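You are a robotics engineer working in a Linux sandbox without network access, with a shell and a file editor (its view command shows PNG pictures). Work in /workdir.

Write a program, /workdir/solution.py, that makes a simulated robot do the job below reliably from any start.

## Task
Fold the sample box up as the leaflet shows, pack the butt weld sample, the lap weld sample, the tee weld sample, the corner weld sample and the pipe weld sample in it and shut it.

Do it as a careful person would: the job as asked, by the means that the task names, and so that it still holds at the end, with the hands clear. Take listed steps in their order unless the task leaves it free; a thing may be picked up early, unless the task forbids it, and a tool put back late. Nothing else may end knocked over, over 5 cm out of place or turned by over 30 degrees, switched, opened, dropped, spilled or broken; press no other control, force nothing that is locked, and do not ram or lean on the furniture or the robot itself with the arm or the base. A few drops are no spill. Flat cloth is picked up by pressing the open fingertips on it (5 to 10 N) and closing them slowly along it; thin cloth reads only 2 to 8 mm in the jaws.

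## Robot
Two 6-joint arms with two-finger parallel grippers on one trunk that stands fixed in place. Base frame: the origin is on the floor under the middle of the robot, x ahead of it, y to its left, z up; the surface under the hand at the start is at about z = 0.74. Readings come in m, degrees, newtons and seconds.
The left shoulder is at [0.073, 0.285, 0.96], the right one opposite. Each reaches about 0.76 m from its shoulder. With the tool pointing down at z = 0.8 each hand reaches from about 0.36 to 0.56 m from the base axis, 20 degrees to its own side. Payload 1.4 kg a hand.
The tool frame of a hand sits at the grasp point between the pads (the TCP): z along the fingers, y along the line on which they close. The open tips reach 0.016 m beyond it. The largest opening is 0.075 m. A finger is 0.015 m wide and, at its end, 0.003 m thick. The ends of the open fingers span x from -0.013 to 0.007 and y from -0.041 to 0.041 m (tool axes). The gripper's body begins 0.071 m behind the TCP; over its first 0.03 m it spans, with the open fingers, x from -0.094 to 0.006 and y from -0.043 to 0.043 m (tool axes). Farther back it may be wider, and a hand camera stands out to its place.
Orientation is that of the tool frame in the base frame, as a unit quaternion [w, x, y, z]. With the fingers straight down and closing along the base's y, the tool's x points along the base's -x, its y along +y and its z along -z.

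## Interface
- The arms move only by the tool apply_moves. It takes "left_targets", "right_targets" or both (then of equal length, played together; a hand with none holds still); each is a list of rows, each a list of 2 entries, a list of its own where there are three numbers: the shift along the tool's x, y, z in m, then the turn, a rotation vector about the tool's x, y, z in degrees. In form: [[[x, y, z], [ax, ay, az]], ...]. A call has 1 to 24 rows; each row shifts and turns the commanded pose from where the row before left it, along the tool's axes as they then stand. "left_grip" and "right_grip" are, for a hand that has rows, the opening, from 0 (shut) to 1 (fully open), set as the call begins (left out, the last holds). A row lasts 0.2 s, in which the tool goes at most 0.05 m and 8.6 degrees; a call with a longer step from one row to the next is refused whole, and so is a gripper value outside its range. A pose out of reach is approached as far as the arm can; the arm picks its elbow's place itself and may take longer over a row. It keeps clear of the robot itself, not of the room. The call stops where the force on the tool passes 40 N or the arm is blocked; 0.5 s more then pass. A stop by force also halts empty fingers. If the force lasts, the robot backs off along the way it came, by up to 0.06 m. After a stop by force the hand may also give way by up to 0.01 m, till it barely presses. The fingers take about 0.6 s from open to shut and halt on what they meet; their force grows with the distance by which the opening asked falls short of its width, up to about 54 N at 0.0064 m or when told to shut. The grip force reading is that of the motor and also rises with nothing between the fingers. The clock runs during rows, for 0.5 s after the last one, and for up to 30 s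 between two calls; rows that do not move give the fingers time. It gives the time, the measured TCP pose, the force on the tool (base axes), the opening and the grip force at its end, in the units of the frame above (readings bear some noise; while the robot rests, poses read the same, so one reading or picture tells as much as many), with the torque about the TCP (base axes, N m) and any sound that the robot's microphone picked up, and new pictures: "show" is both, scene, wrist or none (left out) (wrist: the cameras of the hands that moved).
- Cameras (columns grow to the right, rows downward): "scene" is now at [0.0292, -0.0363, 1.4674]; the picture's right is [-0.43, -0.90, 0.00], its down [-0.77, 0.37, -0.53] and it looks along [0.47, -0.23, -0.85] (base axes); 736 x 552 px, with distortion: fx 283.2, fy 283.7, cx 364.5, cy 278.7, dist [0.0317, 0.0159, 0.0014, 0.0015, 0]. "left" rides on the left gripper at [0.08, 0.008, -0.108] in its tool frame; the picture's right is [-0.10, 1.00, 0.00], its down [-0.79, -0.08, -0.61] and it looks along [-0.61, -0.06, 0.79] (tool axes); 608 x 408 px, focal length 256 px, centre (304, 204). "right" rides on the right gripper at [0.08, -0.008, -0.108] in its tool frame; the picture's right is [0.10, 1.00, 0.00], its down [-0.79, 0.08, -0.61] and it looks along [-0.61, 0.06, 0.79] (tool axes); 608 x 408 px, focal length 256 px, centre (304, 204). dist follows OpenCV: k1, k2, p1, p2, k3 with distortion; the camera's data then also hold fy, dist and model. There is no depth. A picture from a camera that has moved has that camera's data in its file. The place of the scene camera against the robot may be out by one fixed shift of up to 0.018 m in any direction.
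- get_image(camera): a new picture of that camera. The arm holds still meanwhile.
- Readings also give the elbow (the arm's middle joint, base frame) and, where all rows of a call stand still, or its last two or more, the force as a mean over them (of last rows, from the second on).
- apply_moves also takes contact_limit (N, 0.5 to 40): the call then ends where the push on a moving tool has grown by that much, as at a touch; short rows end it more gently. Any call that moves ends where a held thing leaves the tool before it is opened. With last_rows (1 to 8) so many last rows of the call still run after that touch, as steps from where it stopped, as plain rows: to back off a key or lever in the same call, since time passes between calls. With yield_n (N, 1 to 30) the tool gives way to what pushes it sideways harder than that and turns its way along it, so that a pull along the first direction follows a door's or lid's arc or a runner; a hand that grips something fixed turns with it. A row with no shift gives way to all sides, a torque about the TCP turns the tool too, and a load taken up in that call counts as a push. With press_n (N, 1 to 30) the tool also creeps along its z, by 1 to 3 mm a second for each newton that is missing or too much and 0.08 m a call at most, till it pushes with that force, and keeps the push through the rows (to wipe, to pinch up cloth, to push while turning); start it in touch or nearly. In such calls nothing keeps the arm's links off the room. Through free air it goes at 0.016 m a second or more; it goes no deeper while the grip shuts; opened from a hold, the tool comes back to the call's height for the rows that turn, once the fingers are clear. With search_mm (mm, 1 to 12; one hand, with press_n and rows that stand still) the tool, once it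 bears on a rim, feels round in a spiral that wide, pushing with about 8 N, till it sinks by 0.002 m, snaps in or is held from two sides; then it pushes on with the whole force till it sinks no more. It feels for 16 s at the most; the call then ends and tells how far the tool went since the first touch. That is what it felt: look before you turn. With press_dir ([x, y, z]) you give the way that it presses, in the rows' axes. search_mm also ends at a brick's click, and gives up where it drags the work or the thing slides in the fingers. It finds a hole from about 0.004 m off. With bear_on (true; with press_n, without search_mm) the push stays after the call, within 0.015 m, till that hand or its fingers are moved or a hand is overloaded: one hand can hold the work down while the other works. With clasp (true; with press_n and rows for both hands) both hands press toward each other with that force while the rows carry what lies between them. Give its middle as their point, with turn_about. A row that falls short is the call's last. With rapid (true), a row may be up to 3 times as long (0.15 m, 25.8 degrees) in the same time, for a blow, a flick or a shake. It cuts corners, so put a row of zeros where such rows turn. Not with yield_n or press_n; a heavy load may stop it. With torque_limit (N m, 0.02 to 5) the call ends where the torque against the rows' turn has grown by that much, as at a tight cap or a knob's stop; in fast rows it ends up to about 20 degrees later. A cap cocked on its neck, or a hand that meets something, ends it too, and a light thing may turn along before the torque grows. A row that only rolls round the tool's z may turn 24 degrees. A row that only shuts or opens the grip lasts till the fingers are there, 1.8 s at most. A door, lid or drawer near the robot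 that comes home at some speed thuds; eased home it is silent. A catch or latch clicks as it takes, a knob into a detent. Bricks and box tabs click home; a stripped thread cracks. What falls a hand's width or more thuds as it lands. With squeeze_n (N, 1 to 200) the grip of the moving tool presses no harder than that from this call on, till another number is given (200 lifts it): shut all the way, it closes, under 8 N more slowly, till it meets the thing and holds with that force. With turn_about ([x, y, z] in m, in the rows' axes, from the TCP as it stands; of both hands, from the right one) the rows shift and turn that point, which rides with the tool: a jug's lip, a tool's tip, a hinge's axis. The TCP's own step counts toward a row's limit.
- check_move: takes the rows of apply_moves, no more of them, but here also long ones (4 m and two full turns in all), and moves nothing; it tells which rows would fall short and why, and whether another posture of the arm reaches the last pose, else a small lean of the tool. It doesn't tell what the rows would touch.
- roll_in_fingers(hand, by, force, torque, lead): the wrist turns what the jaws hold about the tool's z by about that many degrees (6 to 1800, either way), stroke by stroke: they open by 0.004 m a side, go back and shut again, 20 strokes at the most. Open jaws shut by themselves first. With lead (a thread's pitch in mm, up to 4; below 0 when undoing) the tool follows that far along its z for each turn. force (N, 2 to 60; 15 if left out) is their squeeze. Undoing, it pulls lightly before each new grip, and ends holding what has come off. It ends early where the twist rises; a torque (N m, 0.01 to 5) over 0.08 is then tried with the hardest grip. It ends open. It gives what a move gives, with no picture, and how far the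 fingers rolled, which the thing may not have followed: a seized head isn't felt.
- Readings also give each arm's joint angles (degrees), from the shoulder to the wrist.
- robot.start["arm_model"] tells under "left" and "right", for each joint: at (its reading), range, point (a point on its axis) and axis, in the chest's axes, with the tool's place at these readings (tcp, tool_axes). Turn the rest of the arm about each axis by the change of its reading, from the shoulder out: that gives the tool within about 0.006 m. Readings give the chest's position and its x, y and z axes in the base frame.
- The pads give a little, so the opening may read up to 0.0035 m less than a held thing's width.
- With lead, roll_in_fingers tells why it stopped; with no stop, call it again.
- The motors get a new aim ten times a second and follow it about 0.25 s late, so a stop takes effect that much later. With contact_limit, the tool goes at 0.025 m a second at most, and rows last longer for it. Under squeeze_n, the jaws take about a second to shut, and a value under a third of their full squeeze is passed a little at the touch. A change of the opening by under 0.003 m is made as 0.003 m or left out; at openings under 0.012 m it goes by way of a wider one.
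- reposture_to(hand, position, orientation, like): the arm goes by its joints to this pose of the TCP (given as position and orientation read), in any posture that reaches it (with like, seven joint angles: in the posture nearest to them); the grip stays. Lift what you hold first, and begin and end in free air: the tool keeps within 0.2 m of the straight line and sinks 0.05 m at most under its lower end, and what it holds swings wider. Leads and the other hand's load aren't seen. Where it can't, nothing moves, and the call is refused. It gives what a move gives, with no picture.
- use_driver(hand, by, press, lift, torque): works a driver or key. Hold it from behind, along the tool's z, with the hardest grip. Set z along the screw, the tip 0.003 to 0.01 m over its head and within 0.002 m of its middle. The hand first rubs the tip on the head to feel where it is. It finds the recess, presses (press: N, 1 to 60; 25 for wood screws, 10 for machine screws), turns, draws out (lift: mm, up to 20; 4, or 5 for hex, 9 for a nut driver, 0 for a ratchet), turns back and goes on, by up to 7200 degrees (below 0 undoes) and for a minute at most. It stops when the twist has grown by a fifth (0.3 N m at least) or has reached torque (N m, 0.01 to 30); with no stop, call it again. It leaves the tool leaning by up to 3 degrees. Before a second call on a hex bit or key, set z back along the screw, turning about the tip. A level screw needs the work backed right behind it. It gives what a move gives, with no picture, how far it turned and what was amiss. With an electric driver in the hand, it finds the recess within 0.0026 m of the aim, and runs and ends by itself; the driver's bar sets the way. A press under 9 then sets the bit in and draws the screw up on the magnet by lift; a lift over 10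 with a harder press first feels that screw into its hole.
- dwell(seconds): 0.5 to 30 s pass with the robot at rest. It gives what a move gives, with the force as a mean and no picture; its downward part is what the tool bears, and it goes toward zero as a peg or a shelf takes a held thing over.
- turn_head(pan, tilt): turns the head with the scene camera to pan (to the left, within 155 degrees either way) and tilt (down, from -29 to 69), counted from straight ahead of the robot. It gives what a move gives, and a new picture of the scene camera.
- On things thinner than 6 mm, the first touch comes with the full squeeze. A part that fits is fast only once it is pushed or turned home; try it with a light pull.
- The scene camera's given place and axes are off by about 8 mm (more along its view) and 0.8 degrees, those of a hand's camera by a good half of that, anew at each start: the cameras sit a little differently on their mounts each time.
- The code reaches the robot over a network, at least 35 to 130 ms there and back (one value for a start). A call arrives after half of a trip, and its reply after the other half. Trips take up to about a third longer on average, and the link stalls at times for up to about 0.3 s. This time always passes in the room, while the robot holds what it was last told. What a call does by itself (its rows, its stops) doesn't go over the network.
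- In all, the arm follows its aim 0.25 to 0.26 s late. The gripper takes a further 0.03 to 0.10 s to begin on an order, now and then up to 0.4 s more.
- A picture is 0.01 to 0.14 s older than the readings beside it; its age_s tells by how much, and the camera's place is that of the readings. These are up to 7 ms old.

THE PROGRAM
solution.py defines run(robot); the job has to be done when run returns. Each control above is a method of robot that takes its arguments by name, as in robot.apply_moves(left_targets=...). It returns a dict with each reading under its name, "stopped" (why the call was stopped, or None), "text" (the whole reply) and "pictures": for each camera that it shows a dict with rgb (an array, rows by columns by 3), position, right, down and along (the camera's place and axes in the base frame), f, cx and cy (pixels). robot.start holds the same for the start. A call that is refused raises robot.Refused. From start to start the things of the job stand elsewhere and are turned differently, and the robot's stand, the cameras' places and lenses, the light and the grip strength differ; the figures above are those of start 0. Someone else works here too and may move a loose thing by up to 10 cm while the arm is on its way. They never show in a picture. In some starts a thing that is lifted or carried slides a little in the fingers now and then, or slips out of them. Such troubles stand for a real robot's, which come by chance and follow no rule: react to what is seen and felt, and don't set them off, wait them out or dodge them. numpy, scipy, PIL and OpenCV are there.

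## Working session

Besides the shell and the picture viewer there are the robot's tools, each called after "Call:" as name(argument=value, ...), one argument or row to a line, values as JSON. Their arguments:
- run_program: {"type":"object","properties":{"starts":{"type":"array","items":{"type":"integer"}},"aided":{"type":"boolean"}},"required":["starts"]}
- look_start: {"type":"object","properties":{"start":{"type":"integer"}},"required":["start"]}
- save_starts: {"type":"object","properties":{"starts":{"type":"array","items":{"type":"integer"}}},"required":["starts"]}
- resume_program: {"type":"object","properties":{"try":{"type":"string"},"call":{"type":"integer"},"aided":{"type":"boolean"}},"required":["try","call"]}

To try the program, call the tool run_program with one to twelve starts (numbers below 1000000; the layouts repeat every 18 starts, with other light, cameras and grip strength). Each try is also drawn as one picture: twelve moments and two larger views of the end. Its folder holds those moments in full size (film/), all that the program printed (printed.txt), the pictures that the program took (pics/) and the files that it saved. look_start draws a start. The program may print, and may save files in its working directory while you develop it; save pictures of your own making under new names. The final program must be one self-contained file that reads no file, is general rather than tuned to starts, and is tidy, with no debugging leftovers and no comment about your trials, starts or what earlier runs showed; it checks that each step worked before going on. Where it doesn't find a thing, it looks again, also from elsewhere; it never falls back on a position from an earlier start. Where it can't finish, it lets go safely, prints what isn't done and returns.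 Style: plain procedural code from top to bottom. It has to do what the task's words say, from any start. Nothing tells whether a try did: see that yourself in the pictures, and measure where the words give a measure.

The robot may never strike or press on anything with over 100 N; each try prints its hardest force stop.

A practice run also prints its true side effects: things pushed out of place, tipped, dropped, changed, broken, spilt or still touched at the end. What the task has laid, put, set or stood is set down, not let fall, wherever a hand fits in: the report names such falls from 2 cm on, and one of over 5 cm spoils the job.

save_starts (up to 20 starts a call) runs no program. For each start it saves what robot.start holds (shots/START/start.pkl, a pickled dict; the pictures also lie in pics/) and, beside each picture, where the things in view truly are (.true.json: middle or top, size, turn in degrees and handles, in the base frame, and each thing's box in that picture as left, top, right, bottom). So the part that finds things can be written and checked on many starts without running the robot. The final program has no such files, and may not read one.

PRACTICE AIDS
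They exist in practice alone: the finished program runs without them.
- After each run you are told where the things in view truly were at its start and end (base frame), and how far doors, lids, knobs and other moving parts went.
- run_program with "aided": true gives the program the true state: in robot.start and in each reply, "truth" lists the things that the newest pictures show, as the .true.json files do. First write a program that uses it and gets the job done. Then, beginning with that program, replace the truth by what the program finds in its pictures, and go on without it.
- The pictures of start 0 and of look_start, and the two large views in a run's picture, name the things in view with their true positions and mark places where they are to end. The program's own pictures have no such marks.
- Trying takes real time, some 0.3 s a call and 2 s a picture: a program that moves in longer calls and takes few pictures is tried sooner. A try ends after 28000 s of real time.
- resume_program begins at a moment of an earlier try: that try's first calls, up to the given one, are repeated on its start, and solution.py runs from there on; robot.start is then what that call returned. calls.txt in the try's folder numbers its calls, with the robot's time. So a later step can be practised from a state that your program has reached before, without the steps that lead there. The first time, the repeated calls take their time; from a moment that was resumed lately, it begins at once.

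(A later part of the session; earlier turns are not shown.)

```bash
cd /workdir/src; cat a_base.py b_motion.py c_box.py
```

```text
import re

import numpy as np
import cv2
from scipy.ndimage import gaussian_filter1d, map_coordinates, maximum_filter1d
from scipy.optimize import least_squares
from scipy.spatial.distance import cdist
from scipy.spatial.transform import Rotation as Rot

np.set_printoptions(precision=4, suppress=True, linewidth=200)
HANDS = ("left", "right")
S = {}
UP = np.array([0.0, 0.0, 1.0])
TABLE = 0.74
CARD = 0.0026


def unit(v):
    v = np.asarray(v, float)
    return v / np.linalg.norm(v)


def rot(axis, deg):
    return cv2.Rodrigues(unit(axis) * np.radians(deg))[0]


def sd(deg):
    return np.sin(np.radians(deg))


def cd(deg):
    return np.cos(np.radians(deg))


def axes(z, x):
    z = unit(z)
    x = unit(np.asarray(x, float) - z * np.dot(x, z))
    return np.column_stack([x, np.cross(z, x), z])


def solve(residuals, x, spread, tolerance):
    """Least squares from x, with a pull toward zero by this spread. Gives the best x and the spread that is left."""
    fit = least_squares(lambda y: np.r_[residuals(x + y * spread), x / spread + y], np.zeros(len(x)), ftol=tolerance)
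    return x + fit.x * spread, spread * np.sqrt(np.diag(np.linalg.inv(fit.jac.T @ fit.jac)))


def read_pose(r, hand):
    w, x, y, z = r[hand + "_orientation"]
    return np.array(r[hand + "_position"], float), Rot.from_quat([x, y, z, w]).as_matrix()


def joints_for(hand, p, R):
    """Joint angles (base, shoulder, elbow, pitch, yaw, roll) for a pose."""
    w = np.asarray(p) - 0.1663 * R[:, 2] - 0.044 * R[:, 0] - [0.06, 0.3 if hand == "left" else -0.3, 0.96]
    a = np.arctan2(w[1], w[0])
    M = rot(UP, -np.degrees(a)) @ R
    yaw = np.arcsin(np.clip(M[1, 2], -1, 1))
    pitch = np.arctan2(-M[2, 2], M[0, 2])
    if pitch < -np.pi / 2:
        pitch += 2 * np.pi
    N = (rot([0, 1, 0], np.degrees(pitch)) @ rot(UP, np.degrees(yaw))).T @ M
    roll = np.arctan2(N[1, 0], -N[2, 0])
    r = np.hypot(w[0], w[1]) - 0.02 - 0.074 * np.cos(pitch)
    h = w[2] + 0.074 * np.sin(pitch)
    l1, l2 = 0.264, np.hypot(0.245, 0.06)
    c = (r * r + h * h - l1 * l1 - l2 * l2) / (2 * l1 * l2)
    bend = np.arccos(np.clip(c, -1, 1))
    shoulder = np.arctan2(r, h) - np.arctan2(l2 * np.sin(bend), l1 + l2 * np.cos(bend))
    elbow = bend + np.arctan2(0.06, 0.245)
    return np.degrees([a, shoulder, elbow, pitch - shoulder - elbow + np.pi / 2, yaw, roll])


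RANGE = np.array([[-140, -87.5, 20, -87.5, -87.5, -117.5], [140, 117.5, 174.5, 87.5, 87.5, 117.5]])


def margin(hand, p, R):
    """How far the nearest joint stays from its end."""
    q = joints_for(hand, p, R)
    return min((q - RANGE[0]).min(), (RANGE[1] - q).min())


def ray(cam, px):
    px = np.asarray(px, float).reshape(-1, 2)
    K = np.array([[cam["f"], 0, cam["cx"]], [0, cam.get("fy", cam["f"]), cam["cy"]], [0, 0, 1.0]])
    n = cv2.undistortPoints(px.reshape(-1, 1, 2), K, np.asarray(cam.get("dist", np.zeros(5)), float)).reshape(-1, 2)
    return n[:, :1] * cam["right"] + n[:, 1:] * cam["down"] + cam["along"]


def on_plane(cam, px, z):
    d = ray(cam, px)
    return cam["position"] + d * ((z - cam["position"][2]) / d[:, 2:])


def project(cam, pts):
    q = (np.asarray(pts, float).reshape(-1, 3) - cam["position"]) @ np.column_stack([cam["right"], cam["down"], cam["along"]])
    z = np.maximum(q[:, 2], 1e-3)
    x, y = q[:, 0] / z, q[:, 1] / z
    if "dist" in cam:
        k1, k2, p1, p2, k3 = cam["dist"]
        r2 = x * x + y * y
        g = 1 + r2 * (k1 + r2 * (k2 + r2 * k3))
        x, y = x * g + 2 * p1 * x * y + p2 * (r2 + 2 * x * x), y * g + p1 * (r2 + 2 * y * y) + 2 * p2 * x * y
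    return np.column_stack([cam["cx"] + cam["f"] * x, cam["cy"] + cam.get("fy", cam["f"]) * y])


def chain(hand, q):
    """Pose of the TCP and the 6 x 6 Jacobian (per radian) at these joint angles."""
    p, R = np.array([0.06, 0.3 if hand == "left" else -0.3, 0.96]), np.eye(3)
    steps = [([0, 0, 0], UP, q[0]), ([0.02, 0, 0], [0, 1, 0], q[1]), ([0, 0, 0.264], [0, 1, 0], q[2] - 90),
             ([0.245, 0, 0.06], [0, 1, 0], q[3]), ([0.074, 0, 0], UP, q[4]), ([0, 0, 0], [1, 0, 0], q[5])]
    joints = []
    for shift, axis, angle in steps:
        p = p + R @ shift
        joints.append((p, R @ axis))
        R = R @ rot(axis, angle)
    p = p + R @ [0.1663, 0, -0.044]
    origins, spins = np.array(joints).transpose(1, 0, 2)
    J = np.hstack([np.cross(spins, p - origins), spins]).T
    return p, R @ np.array([[0, 0, 1.0], [0, 1, 0], [-1, 0, 0]]), J


# An arm's errors: joint offsets (deg), sag (deg per N m), shift (m), camera shift (m), camera turn (deg).
ARM_USUAL = np.r_[0, -0.8, 1.0, 0, 0, 0, 0, 0.5, 0, 0.95, 1.35, 0, np.zeros(9)]
ARM_SPREAD = np.r_[0.7, 0.7, 0.7, 3, 3, 2, 0.01, 0.15, 0.15, 0.5, 0.5, 0.01, 0.008, 0.005, 0.004, [0.004] * 3, [0.4] * 3]


def joint_errors(hand, q, errors):
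    _, R, J = chain(hand, q)
    weight = -7.0 * UP
    load = J.T @ np.r_[weight, np.cross(R @ [-0.035, 0, -0.1], weight)] - [0, 2.4, 1.9, 0, 0, 0]
    return errors[:6] + errors[6:12] * load


def true_pose(hand, reply=None, errors=None):
    errors = S["errors"][hand] if errors is None else errors
    q = joints_for(hand, *read_pose(reply or S["last"], hand))
    p, R, _ = chain(hand, q + joint_errors(hand, q, errors))
    return p + errors[12:15], R


def joints_to_read(hand, p, R):
    """What the joints read when the tool truly is at p, R."""
    q = joints_for(hand, p - S["errors"][hand][12:15], R)
    return q - joint_errors(hand, q, S["errors"][hand])


def camera_on(hand, picture, p, R, errors):
    side = 1 if hand == "left" else -1
    look = axes([-0.609, -0.06 * side, 0.791], [-0.098 * side, 0.995, 0])
    look = R @ cv2.Rodrigues(np.radians(errors[18:21]))[0] @ look
    place = p + R @ (np.array([0.08, 0.008 * side, -0.108]) + errors[15:18])
    return dict(picture, position=place, right=look[:, 0], down=look[:, 1], along=look[:, 2])


def hand_camera(hand, reply, errors=None):
    errors = S["errors"][hand] if errors is None else errors
    return camera_on(hand, reply["pictures"][hand], *true_pose(hand, reply, errors), errors)


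STIFFNESS = np.array([1.4, 1.4, 1.4, 0.19, 0.19, 0.19])
STICTION = np.array([0.38, 1.08, 0.8, 0.6, 0.6, 0.58])
TIP = np.array([0.0, 0.0, 0.016])
NO_FORCE = np.zeros(6)


def begin(robot):
    S["robot"] = robot
    S["last"] = robot.start
    S["errors"] = {hand: ARM_USUAL for hand in HANDS}
    S["opening"] = {hand: 0.075 for hand in HANDS}
    S.update(angles={}, clicks=0, samples=[], packed=[], scene_fix=(np.eye(3), np.zeros(3)), wood=False, plate=False)
    for key in ("cmd", "aim", "lead", "balance", "bias"):
        S[key] = {}
    for hand in HANDS:
        resync(hand)


def resync(hand):
    p, R = read_pose(S["last"], hand)
    S["cmd"][hand] = (p, R)
    S["aim"][hand] = (*true_pose(hand), NO_FORCE)
    S["balance"][hand] = joints_for(hand, p, R)
    S["lead"][hand] = np.zeros(6)
    S["bias"][hand] = np.zeros(6)


def anchor(hand):
    """In free air, make sure that the robot's commanded pose is the one noted here."""
    p, R = S["cmd"][hand]
    S["last"] = S["robot"].reposture_to(hand=hand, position=p.tolist(), orientation=np.roll(Rot.from_matrix(R).as_quat(), 1).tolist())


def full(pose):
    return np.asarray(pose[0], float), pose[1], np.asarray(pose[2], float) if len(pose) > 2 else NO_FORCE


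def between(a, b, n):
    a, b = full(a), full(b)
    turn = Rot.from_matrix(a[1].T @ b[1]).as_rotvec()
    return [(a[0] + (b[0] - a[0]) * s, a[1] @ Rot.from_rotvec(turn * s).as_matrix(), a[2] + (b[2] - a[2]) * s)
            for s in np.arange(1, n + 1) / n]


def rows_needed(a, b, step, turn):
    angle = np.degrees(Rot.from_matrix(a[1].T @ b[1]).magnitude())
    return max(1, int(np.ceil(max(np.linalg.norm(b[0] - a[0]) / step, angle / turn))))


def body_overlap(p, R, opening):
    """How far the hand has to move ahead to keep clear of the robot's own platform."""
    half = max(opening / 2 + 0.026, 0.047)
    corners = [[x, y * side, z] for side in (-1, 1) for x, y, z in (
        (0.006, opening / 2 + 0.026, -0.055), (-0.094, opening / 2 + 0.026, -0.055), (0.006, half, -0.075), (-0.094, half, -0.075),
        (0.006, 0.047, -0.095), (-0.094, 0.047, -0.095), (0.098, 0.024, -0.092), (0.006, opening / 2, 0.016))]
    x, _, z = (p + np.array(corners) @ R.T).T
    return max(0, np.where(z < 0.875, 0.15 + np.sqrt(np.maximum(0.015 ** 2 - np.maximum(z - 0.86, 0) ** 2, 0)) - x, 0).max())


def command_for(hand, p, R, force):
    """The pose to command so that the soft, sticky joints bring the tool to p, R, pushing with force at its tip."""
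    q = joints_to_read(hand, p, R)
    J = chain(hand, q)[2]
    balance = q + J.T @ force / STIFFNESS + S["bias"][hand]
    S["lead"][hand] = np.clip(S["lead"][hand] + (balance - S["balance"][hand]) / 0.12, -1, 1)
    S["balance"][hand] = balance
    p, R, _ = chain(hand, np.clip(balance + STICTION * S["lead"][hand], *RANGE))
    return p + [body_overlap(p, R, S["opening"][hand]), 0, 0], R


def send(poses, grips, extra):
    """Command these poses, one per row, in one call."""
    args = dict(extra, **{hand + "_grip": float(grip) for hand, grip in grips.items()})
    for hand, track in poses.items():
        args[hand + "_targets"] = [[(R0.T @ (p - p0)).tolist(), np.degrees(Rot.from_matrix(R0.T @ R).as_rotvec()).tolist()]
                                   for (p0, R0, *_), (p, R, _) in zip([S["cmd"][hand]] + track, track)]
    S["last"] = r = S["robot"].apply_moves(**args)
    S["clicks"] += r.get("heard", "").count("click")
    for hand, track in poses.items():
        S["cmd"][hand] = read_pose(r, hand) if r["stopped"] or "out of reach" in r["text"] else track[-1][:2]
    return r


def in_rows(poses):
    """The poses, with more in between where a step is too long for a row."""
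    rows, now = {hand: [] for hand in poses}, dict(S["cmd"])
    for step in zip(*poses.values()):
        to = dict(zip(poses, step))
        n = max(rows_needed(now[hand], to[hand], 0.048, 8.4) for hand in poses)
        for hand in poses:
            rows[hand] += between(now[hand], to[hand], n)
        now.update(to)
    return rows


def is_passing(reply, hands):
    """Whether a call was stopped by a mere jolt: a touch that left no force, or a change of the grip."""
    load = max(np.linalg.norm(reply[hand + "_wrist_force"]) for hand in hands)
    return "left the tool" in reply["stopped"] or "passed its limit" in reply["stopped"] and load < 10


def play(tracks, grips={}, rest=2, show="none", **extra):
    """Play lists of aims, one per row, for one or both hands."""
    poses, jolts = {}, 0
    for hand, track in tracks.items():
        S["opening"][hand] = max(S["last"][hand + "_width"], 0.075 * grips.get(hand, 0))
        poses[hand] = [command_for(hand, *aim) for aim in track]
        poses[hand] += poses[hand][-1:] * rest
        S["aim"][hand] = track[-1]
    while poses[hand]:
        poses, done = in_rows(poses), 24
        r = send({h: track[:24] for h, track in poses.items()}, grips, dict(extra, show=show if len(poses[hand]) <= 24 else "none"))
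        if r["stopped"] and jolts < 2 and is_passing(r, tracks):
            jolts, done = jolts + 1, min(int((re.findall(r"row (\d+)", r["stopped"]) or [24])[0]), len(poses[hand])) - 1
        elif r["stopped"] or "out of reach" in r["text"]:
            for h in tracks:
                resync(h)
            raise RuntimeError(r["stopped"] or "a pose was out of reach")
        poses = {h: track[done:] for h, track in poses.items()}
    return r


def go(left=None, right=None, grips={}, step=0.035, turn=7.0, **extra):
    goals = {h: [g] if isinstance(g, tuple) else g for h, g in (("left", left), ("right", right)) if g is not None}
    tracks = {h: [] for h in goals}
    now = {h: S["aim"][h] for h in goals}
    for k in range(max(len(g) for g in goals.values())):
        to = {h: full(g[min(k, len(g) - 1)]) for h, g in goals.items()}
        n = max(max(rows_needed(now[h], to[h], step, turn), int(np.linalg.norm(to[h][2][:3] - now[h][2][:3]) / 3)) for h in goals)
        for h in goals:
            tracks[h] += between(now[h], to[h], n)
        now = to
    return play(tracks, grips, **extra)


def shut(hand, aim, squeeze):
    """Close the fingers while going to an aim, and wait till they bear. Gives the opening."""
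    go(**{hand: aim}, grips={hand: 0}, squeeze_n=squeeze, rest=4)
    for _ in range(3):
        if S["last"][hand + "_finger_force"] < min(0.6 * squeeze, 25):
            go(**{hand: aim}, grips={hand: 0}, rest=1)
    return S["last"][hand + "_width"]


DOWN = axes([0, 0, -1], [-1, 0, 0])
PARK = {"left": (np.array([0.27, 0.36, 0.95]), DOWN), "right": (np.array([0.27, -0.33, 0.95]), DOWN)}


# The blank's panels in mm: parent, a point on the crease, the way out from it, and the outline.
# u runs away from the robot, v from the lid to the front wall; the base's middle is the origin.
def oblong(u, v0, v1):
    return [(-u, v0), (u, v0), (u, v1), (-u, v1)]


PANELS = {
    "base": (None, (0, 0), (0, 1), oblong(91.4, -74, 74)),
    "front wall": ("base", (0, 74), (0, 1), oblong(92.2, 74, 127.1)),
    "wall top": ("front wall", (0, 127.1), (0, 1), oblong(88, 127.1, 134)),
    "inner wall": ("wall top", (0, 134), (0, 1), oblong(88, 134, 185.5)),
    "back wall": ("base", (0, -74), (0, -1), oblong(92.2, -127.1, -74)),
    "lid": ("back wall", (0, -127.1), (0, -1), oblong(87, -265.1, -127.1)),
    "flap": ("lid", (0, -265.1), (0, -1), [(-83, -265.1), (-70, -309.3), (70, -309.3), (83, -265.1)])}
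for name, m in (("far", 1), ("near", -1)):
    PANELS[name + " side"] = ("base", (91.4 * m, 0), (m, 0), [(91.4 * m, -70.6), (144.8 * m, -70.6), (144.8 * m, 70.6), (91.4 * m, 70.6)])
    PANELS[name + " wing"] = ("lid", (87 * m, -212), (m, 0), [(u * m, v) for u, v in (
        (87, -134), (104, -142), (118, -158), (131.3, -184), (131.3, -243), (87, -260))])
    for end, n in (("front", 1), ("back", -1)):
        PANELS[f"{name} {end} ear"] = (name + " side", (118 * m, 70.6 * n), (0, n), [(u * m, v * n) for u, v in (
            (94.6, 70.6), (142.8, 70.6), (142.8, 111), (132, 129.4), (94.6, 129.4))])


def crease(name):
    """A point on the panel's crease and the way out from it, on the flat blank."""
    return np.r_[np.array(PANELS[name][1]) / 1000, CARD / 2], np.r_[PANELS[name][2], 0.0]


def folded(name, angles):
    """Turn and shift that take points of the flat blank to where this panel stands at these crease angles."""
    if name == "base":
        return np.eye(3), np.zeros(3)
    R, t = folded(PANELS[name][0], angles)
    point, out = crease(name)
    turn = rot(np.cross(out, UP), angles.get(name, 0))
    return R @ turn, t + R @ (point - turn @ point)


def outline(name, angles):
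    R, t = folded(name, angles)
    flat = np.array(PANELS[name][3]) / 1000
    return np.column_stack([flat, np.full(len(flat), CARD / 2)]) @ R.T + t


def at(tip, z, x, force=(0, 0, 0), point=TIP):
    """An aim for the tool from the place of its tip, its axes and its push, all in the box's frame."""
    origin, B = S["frame"]
    R, F = B @ axes(z, x), B @ np.asarray(force, float)
    return origin + B @ np.asarray(tip, float) - R @ point, R, np.r_[F, np.cross(R @ point, F)]


def frame_of(place):
    """Origin and axes of the box's frame from its x, y and yaw."""
    return np.array([place[0], place[1], TABLE]), rot(UP, place[2])


def place_of(frame):
    return np.array([frame[0][0], frame[0][1], np.degrees(np.arctan2(frame[1][1, 0], frame[1][0, 0]))])
```

```bash
cd /workdir/src; cat d_see.py e_calibrate.py
```

```text
# The cut edges of each panel on the flat blank (mm), with the card to their left.
CUTS = {
    "front wall": [[(92.2, 76), (92.2, 126)], [(-92.2, 126), (-92.2, 76)]],
    "back wall": [[(92.2, -126), (92.2, -76)], [(-92.2, -76), (-92.2, -126)]],
    "inner wall": [[(88, 137), (88, 181)], [(-88, 181), (-88, 137)], [(30, 183), (-30, 183)], [(65, 185.2), (36, 185.2)], [(-36, 185.2), (-65, 185.2)]],
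    "flap": [[(-82, -269), (-70, -309.3), (70, -309.3), (82, -269)]]}
for name, (parent, point, out, corners) in PANELS.items():
    if name.startswith(("far", "near")):
        line = corners[1:3] if "side" in name else corners + corners[:1] if "ear" in name[4:] else corners
        line = line[1:] if "ear" in name[4:] else line
        CUTS[name] = [line if cv2.contourArea(np.float32(corners), True) > 0 else line[::-1]]
SLOTS = [[(35, 66.4), (66, 66.4)], [(-35, 66.4), (-66, 66.4)]]
CUT, FOLD, SLOT, RIM, BAND = range(5)


def list_marks():
    """Points every 6 mm along all cuts, creases and slots: their panel, place, way across the line, and kind."""
    lines = [(name, line, CUT) for name in CUTS for line in CUTS[name]] + [("base", line, SLOT) for line in SLOTS]
    for name, (parent, point, out, corners) in PANELS.items():
        if parent:
            lines.append((name, [c for c in corners if abs(np.dot(np.subtract(c, point), out)) < 0.1], FOLD))
    marks = []
    for name, line, kind in lines:
        line = np.column_stack([np.array(line) / 1000, np.full(len(line), CARD / 2)])
        for a, b in zip(line, line[1:]):
            n = max(1, int(np.linalg.norm(b - a) / 0.006))
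            marks += [(list(PANELS).index(name), a + (b - a) * s, np.cross(unit(b - a), UP), kind) for s in (np.arange(n) + 0.5) / n]
    return [np.array(column) for column in zip(*marks)]


MARK_PANEL, MARK_POINT, MARK_ACROSS, MARK_KIND = list_marks()
PARENT = np.array([list(PANELS).index(parent or "base") for parent, *_ in PANELS.values()])


def stance(frame, angles):
    """Turn and shift of every panel in the base frame."""
    R, t = (np.array(column) for column in zip(*(folded(name, angles) for name in PANELS)))
    return frame[1] @ R, frame[0] + t @ frame[1].T


def placed(panels, panel, points):
    return np.einsum("nij,nj->ni", panels[0][panel], points) + panels[1][panel]


def marks_in_view(eye, frame, angles):
    """The marks that no panel hides from the eye: panel, place on the flat blank, way along, look, and width (m)."""
    R, t = panels = stance(frame, angles)
    P = placed(panels, MARK_PANEL, MARK_POINT)
    sight = eye - P
    e = sight / np.linalg.norm(sight, axis=1)[:, None]
    across, face, parent_face = np.einsum("nij,nj->ni", R[MARK_PANEL], MARK_ACROSS), R[MARK_PANEL, :, 2], R[PARENT[MARK_PANEL], :, 2]
    inner, facing = (face * e).sum(1), (across * e).sum(1)
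    bend = np.array([angles.get(name, 0) for name in PANELS])[MARK_PANEL]
    look = np.select([(MARK_KIND == CUT) & (facing < 0.2), (MARK_KIND == FOLD) & (abs(bend) < 25)], [RIM, BAND], MARK_KIND)
    seen = np.where((look == BAND) | (look == SLOT), inner > 0.25, True)
    seen &= (look != BAND) | ~np.isin(MARK_PANEL, [list(PANELS).index(n) for n in ("wall top", "inner wall")])
    for k, (_, _, _, corners) in enumerate(PANELS.values()):
        start, way = (P - t[k]) @ R[k], sight @ R[k]
        s = (CARD / 2 - start[:, 2]) / np.where(abs(way[:, 2]) < 1e-9, 1e-9, way[:, 2])
        hit, corners = 1000 * (start + s[:, None] * way)[:, None, :2], np.array(corners, float)
        sides = np.roll(corners, -1, 0) - corners
        turns = sides[:, 0] * (hit - corners)[..., 1] - sides[:, 1] * (hit - corners)[..., 0]
        seen &= ~(((turns > 0).all(1) | (turns < 0).all(1)) & (s > 0.004) & (s < 1))
    lift = np.where(look == CUT, 0, np.sign(inner))[:, None] * face + (look == FOLD)[:, None] * np.sign((parent_face * e).sum(1))[:, None] * parent_face
    points = MARK_POINT + np.einsum("nji,nj->ni", R[MARK_PANEL], lift) * CARD / 2
    width = np.choose(look, [CARD * facing, 0, 0.003 * abs(inner), 0, 0.005 * np.sqrt(1 - np.minimum(facing ** 2, 1))])
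    return MARK_PANEL[seen], points[seen], np.cross(UP, MARK_ACROSS)[seen], look[seen], width[seen]


def prepare(picture):
    """Add the picture's log brightness, its tint (0 for grey, 0.42 for card, 0.53 for wood) and a mask of all other things."""
    if "log" not in picture:
        rgb = cv2.GaussianBlur(picture["rgb"].astype(np.float32), (0, 0), 0.8) + 4
        tint = np.log(rgb[..., 0] / rgb[..., 2])
        tint -= np.median(tint[tint < 0.33])
        other = cv2.morphologyEx(((tint < 0.22) | (tint > 0.9)).astype(np.uint8), cv2.MORPH_OPEN, np.ones((7, 7)))
        picture.update(log=np.log(picture["rgb"].astype(np.float32).mean(2) + 8), tint=tint, hidden=cv2.dilate(other, np.ones((5, 5))).astype(np.float32))
    return picture


def likeness(look, slope, curve):
    """How much a slope and a curvature of the log brightness resemble a mark of this look; below zero where they don't."""
    dark, edge = np.maximum(curve, 0), abs(slope)
    return np.select([look == CUT, look == SLOT, look == BAND, look == RIM],
                     [2 * np.tanh(dark / 0.1) - 0.5, 2 * np.tanh(dark / 0.1) - 0.5, np.tanh(curve / 0.02) - 0.2, np.tanh((edge / 0.03) ** 2) - 0.3],
                     0.5 * np.tanh((edge / 0.03) ** 2) - 0.2)


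def scan_marks(cam, frame, angles, reach, only=None):
    """Rate the picture across each visible mark, up to reach (m) to either side."""
    panel, points, along, look, width = marks_in_view(cam["position"], frame, angles)
    panels = stance(frame, angles)
    P = placed(panels, panel, points)
    depth = (P - cam["position"]) @ cam["along"]
    pixels = project(cam, P)
    tangent = project(cam, placed(panels, panel, points + 0.0016 * along)) - pixels
    outward = project(cam, placed(panels, panel, points + 0.0016 * np.cross(along, UP))) - pixels
    length, scale = np.linalg.norm(tangent, axis=1), cam["f"] / np.maximum(depth, 0.01)
    keep = (depth > 0.05) & (pixels > 0).all(1) & (pixels < cam["log"].shape[::-1]).all(1) & (length > 0.0005 * scale)
    if only is not None:
        keep &= np.isin(panel, [list(PANELS).index(name) for name in only])
    panel, points, look, width, pixels, tangent, outward, length, scale = (a[keep] for a in (panel, points, look, width, pixels, tangent, outward, length, scale))
    normals = tangent[:, ::-1] * [1, -1] / length[:, None]
    normals *= np.where((normals * outward).sum(1) < 0, -1, 1)[:, None]
    step = np.maximum(0.4, 0.25 * width * scale)
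    n = int(min(np.max(reach * scale / step, initial=0), 120)) + 8
    grid = pixels[:, None, None] + (normals * step[:, None])[:, None, None] * np.arange(-n, n + 1)[:, None, None] + tangent[:, None, None] * np.arange(-2, 3)[:, None]
    light, tint = (map_coordinates(cam[key], [grid[..., 1], grid[..., 0]], order=1, mode="nearest").mean(2) for key in ("log", "tint"))
    hidden = map_coordinates(cam["hidden"], [grid[..., 2, 1], grid[..., 2, 0]], order=0, cval=1)
    rating = likeness(look[:, None], 2 * gaussian_filter1d(light, 2, axis=1, order=1), 4 * gaussian_filter1d(light - light[:, n:n + 1], 2, axis=1, order=2))
    rating += 0.7 * (look == RIM)[:, None] * np.tanh(np.maximum(gaussian_filter1d(tint, 2, axis=1, order=1), 0) ** 2 / 0.009 ** 2)
    rating[gaussian_filter1d(hidden, 2, axis=1) > 0.1] = 0
    return dict(panel=panel, points=points, look=look, pixels=pixels, normals=normals, step=step, scale=scale, rating=rating,
                offsets=np.arange(-n, n + 1) * step[:, None], clear=hidden[:, n] == 0)


def best_matches(scan, reach):
    """For each mark the best place within about reach (m): panel, point, pixel, the pixel's normal and a weight."""
    rating, window = scan["rating"], np.maximum(reach * scan["scale"], 1.2)[:, None]
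    best = (rating * np.exp(-0.5 * (scan["offsets"] / window) ** 2) * (abs(scan["offsets"]) < 1.5 * window)).argmax(1).clip(1, rating.shape[1] - 2)
    rows = np.arange(len(best))
    before, peak, after = (rating[rows, best + k] for k in (-1, 0, 1))
    offset = scan["offsets"][rows, best] + scan["step"] * np.clip(0.5 * (before - after) / np.minimum(before - 2 * peak + after, -1e-6), -1, 1)
    good = (peak > 0.15) & scan["clear"]
    return [a[good] for a in (scan["panel"], scan["points"], scan["pixels"] + scan["normals"] * offset[:, None], scan["normals"], peak)]


def misses(cam, panels, match):
    return ((project(cam, placed(panels, match[0], match[1])) - match[2]) * match[3]).sum(1)


def softened(cam, panels, match, scale=1):
    miss = misses(cam, panels, match) / scale
    return np.sqrt(match[4]) * np.sign(miss) * np.sqrt(np.log1p(miss ** 2))


def nudged(frame, x):
    """The frame shifted by x[:3] (m) and turned by x[3:6] (deg)."""
    return frame[0] + x[:3], cv2.Rodrigues(np.radians(x[3:6]))[0] @ frame[1]


def slide_to_fit(cam, frame, angles, shift, turn, only=None):
    """Try all shifts and turns on the table up to these, and give the frame that suits the picture best."""
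    scan = scan_marks(cam, frame, angles, 1.4 * shift + 0.002 * turn, only)
    P = placed(stance(frame, angles), scan["panel"], scan["points"])
    moves = [[0.001, 0, 0], [0, 0.001, 0], np.cross(UP, P - frame[0]) * np.radians(1)]
    rates = np.array([((project(cam, P + move) - scan["pixels"]) * scan["normals"]).sum(1) / scan["step"] for move in moves], np.float32)
    rating = gaussian_filter1d(maximum_filter1d(scan["rating"], 5, axis=1), 1.5, axis=1)
    rating = np.pad(rating, [(0, 0), (1, 1)]).astype(np.float32)
    shifts, turns = np.arange(-1000 * shift, 1000 * shift + 0.1, 1.5), np.arange(-turn, turn + 0.1, 1)
    trials = np.stack(np.meshgrid(shifts, shifts, turns), -1).reshape(-1, 3).astype(np.float32)
    scores = np.concatenate([rating[np.arange(len(P)), np.clip(np.rint(part @ rates).astype(int) + rating.shape[1] // 2, 0, rating.shape[1] - 1)].sum(1)
                             for part in np.array_split(trials, 20)])
    x, y, yaw = trials[np.argmax(scores - 3 * ((trials / [1000 * shift, 1000 * shift, turn]) ** 2).sum(1))]
    return nudged(frame, np.array([x / 1000, y / 1000, 0, 0, 0, yaw]))


def carried_by(name):
    """The panel and all that hang on it."""
    return [name] + [n for child in PANELS if PANELS[child][0] == name for n in carried_by(child)]


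def swing_to_fit(cam, frame, angles, options):
    """The angles, changed by that one of these options which suits the picture best."""
    def score(trial):
        scan = scan_marks(cam, frame, trial, 0.003)
        near = np.exp(-0.5 * (scan["offsets"] / np.maximum(0.0025 * scan["scale"], 1.2)[:, None]) ** 2)
        return ((scan["rating"] + 0.5) * near - 0.5).max(1, initial=-0.5)[scan["clear"]].sum() if len(near) else 0
    return max(({**angles, **option} for option in options), key=score)


def span(name, low, high):
    return [{name: bend} for bend in np.arange(low, high + 0.1, 2.5)]


def refine(cam, frame, angles, spread, free, reaches):
    """Fit the frame and the free angles to the marks. Gives both, the spread of all that was fitted, and the last match."""
    spread = np.r_[spread, np.full(len(free), 6.0)]
    x = np.zeros(len(spread))

    def state(x):
        return nudged(frame, x), {**angles, **{name: angles.get(name, 0) + d for name, d in zip(free, x[6:])}}

    for reach in reaches:
        match = best_matches(scan_marks(cam, *state(x), 1.5 * reach), reach)
        x, doubt = solve(lambda y: softened(cam, stance(*state(y)), match, max(1, 300 * reach)), x, spread, 1e-3)
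    return *state(x), doubt, match


def agreement(cam, frame, angles, only=None):
    """The sum of the ratings right on the marks, and their mean."""
    scan = scan_marks(cam, frame, angles, 0.002, only)
    rating = np.where(abs(scan["offsets"]) <= np.maximum(0.001 * scan["scale"], 0.9)[:, None], scan["rating"], -1).max(1, initial=-1)[scan["clear"]]
    return rating.sum(), rating.sum() / (len(rating) + 5)


CELL, CORNER, CELLS = 0.003, np.array([-0.15, -0.9]), (400, 540)


def from_above(cam, image, z=TABLE):
    """The image laid out on a level plane: rows along x, columns along y."""
    cells = CORNER + CELL * np.indices(CELLS).reshape(2, -1).T
    pixels = project(cam, np.column_stack([cells, np.full(len(cells), z)])).reshape(*CELLS, 2).astype(np.float32)
    return cv2.remap(image, pixels, None, cv2.INTER_LINEAR)


def silhouette(eye, frame, angles):
    """What the box hides of the table from the eye, as a square of cells about the box's origin."""
    mask = np.zeros((241, 241), np.float32)
    for name in PANELS:
        P = frame[0] + outline(name, angles) @ frame[1].T
        P = eye + (P - eye) * (eye[2] - TABLE) / (eye[2] - P[:, 2:])
        cv2.fillPoly(mask, [np.int32(16 * (120 + (P - frame[0])[:, 1::-1] / CELL))], 1, shift=4)
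    return mask


def search_table(cam, angles):
    """The frame at which the box's dull silhouette stands out best from the wood."""
    tint, seen = from_above(cam, cam["tint"]), (from_above(cam, 1 - cam["hidden"]) > 0.99).astype(np.float32)
    local = cv2.GaussianBlur(tint * seen, (0, 0), 8) / (cv2.GaussianBlur(seen, (0, 0), 8) + 1e-3)
    contrast = np.clip(tint - local, -0.05, 0.05) * seen
    found = []
    for yaw in np.arange(-75, 76, 2.5):
        mask = silhouette(cam["position"], frame_of((0.33, 0.1, yaw)), angles)
        score = cv2.matchTemplate(contrast, cv2.GaussianBlur(mask, (0, 0), 5) - cv2.GaussianBlur(mask, (0, 0), 1), cv2.TM_CCORR)
        cell = np.unravel_index(score.argmax(), score.shape)
        found.append((score.max(), *(CORNER + CELL * (np.array(cell) + 120)), yaw))
    return frame_of(max(found)[1:])


# Poses from which each hand views the flat blank: the tip (mm from the blank's middle), the fingers' lean and the camera's side.
SURVEY = {
    "left": [((0, 40, 190), (0, 0), (-1, 0)), ((0, 130, 100), (0, 0), (-1, 0)), ((0, 0, 100), (0, 0), (-1, 0)),
             ((-30, -50, 100), (0, -0.3), (-1, 0)), ((100, 0, 60), (0.1, 0), (0, 1)), ((100, 0, 60), (0.6, 0), (0, 1)),
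             ((-60, 0, 60), (0, 0), (0, 1)), ((-70, 0, 60), (-0.5, -0.4), (0, 1)), ((0, 50, 60), (0, -0.6), (0, 1)),
             ((0, 50, 60), (0, -0.6), (-1, 0)), ((50, 100, 60), (0, 0), (-1, -0.6)), ((50, 0, 60), (0.6, 0), (-1, 0))],
    "right": [((0, -130, 190), (0, 0), (-1, 0)), ((0, -250, 100), (0, 0), (-1, 0)), ((0, -150, 100), (0, 0), (-1, 0)),
              ((-20, -50, 100), (0, 0.3), (-1, 0)), ((80, -200, 70), (0, 0), (0, -1)), ((100, -200, 70), (0.6, 0), (0, -1)),
              ((-50, -200, 70), (0, 0), (0, -1)), ((-50, -200, 70), (-0.3, 0.4), (0, -1)), ((0, -100, 70), (0, 0.6), (0, -1)),
              ((0, -60, 70), (0, 0.6), (-1, 0)), ((20, -220, 70), (0, 0), (-1, 0.2)), ((50, -200, 70), (0.6, 0), (-1, 0))]}


def match_blank(cam, first):
    """The marks of the flat blank in a picture whose camera's place is known only roughly, or None."""
    frame = search_table(cam, {}) if first else slide_to_fit(cam, S["frame"], {}, 0.018, 4)
    frame, _, _, match = refine(cam, frame, {}, [0.02, 0.02, 0.015, 4, 4, 4], [], (0.012, 0.008)[:2 * first] + (0.006, 0.004, 0.003, 0.002, 0.0015))
    strength, mean = agreement(cam, frame, {})
    return match if strength > 50 and mean > 0.4 else None


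def fingertip_pixels(hand, replies):
    """The open fingertips in the tool's frame, and where they show in the median of these pictures."""
    light = np.median([np.exp(r["pictures"][hand]["log"]) for r in replies], axis=0).astype(np.float32)
    cam = camera_on(hand, replies[0]["pictures"][hand], np.zeros(3), np.eye(3), ARM_USUAL)
    width = np.mean([r[hand + "_width"] for r in replies])
    tips = np.array([[0.005, side * (width / 2 + 0.0015), 0.016] for side in (-1, 1)])
    pixels = []
    for x, y in project(cam, tips).round().astype(int):
        patch = cv2.resize(light[y - 22:y + 32, x - 22:x + 22], None, fx=4, fy=4, interpolation=cv2.INTER_CUBIC)
        patch = cv2.GaussianBlur(patch, (0, 0), 2)
        labels = cv2.connectedComponents((patch < (np.median(patch[:20]) + np.percentile(patch[-30:], 15)) / 2).astype(np.uint8))[1]
        finger = labels == np.bincount(labels[-1][labels[-1] > 0], minlength=2).argmax()
        top = np.argmax(finger.sum(1) >= 8)
        pixels.append([x - 22.4 + np.nonzero(finger[top + 4:top + 16])[1].mean() / 4, y - 22.5 + top / 4])
    return tips, np.array(pixels)


def fit_arms(views, tips, guess):
    """Fit the errors of the arms that have views, and the blank's place, which the scene camera put at guess."""
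    spread = np.r_[0.01, 0.01, 0.6, np.tile(ARM_SPREAD, len(views))]

    def residuals(x):
        panels, parts = stance(frame_of(guess + x[:3]), {}), []
        for hand, errors in zip(views, ARM_USUAL + x[3:].reshape(-1, 21)):
            parts += [0.2 * softened(hand_camera(hand, r, errors), panels, match) for r, match in views[hand]]
            if hand in tips:
                cam = camera_on(hand, views[hand][0][0]["pictures"][hand], np.zeros(3), np.eye(3), errors)
                parts.append((project(cam, tips[hand][0]) - tips[hand][1]).ravel() / 0.5)
        return np.concatenate(parts)

    x = np.concatenate([place_of(S["frame"]) - guess] + [S["errors"][hand] - ARM_USUAL for hand in views])
    x = solve(residuals, x, spread, 1e-5)[0]
    S["errors"].update(zip(views, ARM_USUAL + x[3:].reshape(-1, 21)))
    S["frame"] = frame_of(guess + x[:3])


def scene_camera(reply=None):
    """A picture of the scene camera, with its place corrected."""
    cam, (R, t) = prepare((reply or S["robot"].get_image(camera="scene"))["pictures"]["scene"]), S["scene_fix"]
    return dict(cam, position=R @ cam["position"] + t, **{key: R @ cam[key] for key in ("right", "down", "along")})


def box_in_scene(cam, loose=1.0):
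    """The box's frame as the scene camera sees it, or None; loose scales how far the camera's height and tilt may be out."""
    frame = slide_to_fit(cam, search_table(cam, S["angles"]), S["angles"], 0.009, 2)
    frame = refine(cam, frame, S["angles"], [0.02, 0.02, 0.012 * loose, 0.8 * loose, 0.8 * loose, 2], [], (0.005, 0.003, 0.002))[0]
    return frame if agreement(cam, frame, S["angles"])[1] > 0.3 else None


def survey(hand, guess):
    """View the flat blank from many postures, fitting the arm's errors on the way. Gives the replies that showed it well."""
    views, S["frame"] = [], frame_of(guess)
    for tip, lean, side in SURVEY[hand]:
        R = axes([*lean, -1], [*side, 0])
        aim = np.array([0.32, min(guess[1], 0.16), TABLE]) + np.array(tip) / 1000 - R @ TIP, R
        r = go(**{hand: aim}, grips={hand: 1}, show="wrist", rest=3)
        prepare(r["pictures"][hand])
        match = match_blank(hand_camera(hand, r), not views)
        if match is not None:
            views.append((r, match))
            fit_arms({hand: views}, {}, guess)
    go(**{hand: [(aim[0] + 0.08 * UP, DOWN), PARK[hand]]})
    if len(views) < 8:
        raise RuntimeError("the blank was not seen well enough")
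    return [(r, best_matches(scan_marks(hand_camera(hand, r), S["frame"], {}, 0.003), 0.0015)) for r, _ in views]


def calibrate():
    """Use the flat blank as a gauge for both arms and all three cameras."""
    before = box_in_scene(scene_camera())
    if before is None:
        raise RuntimeError("the blank was not found")
    views = {hand: survey(hand, place_of(before)) for hand in HANDS}
    after = box_in_scene(scene_camera())
    if after is None or (abs(place_of(after) - place_of(before)) > [0.004, 0.004, 1]).any():
        raise RuntimeError("the blank moved while it was measured")
    fit_arms(views, {hand: fingertip_pixels(hand, [r for r, _ in views[hand]]) for hand in HANDS}, place_of(after))
    turn = S["frame"][1] @ after[1].T
    S["scene_fix"] = turn, S["frame"][0] - turn @ after[0]
```

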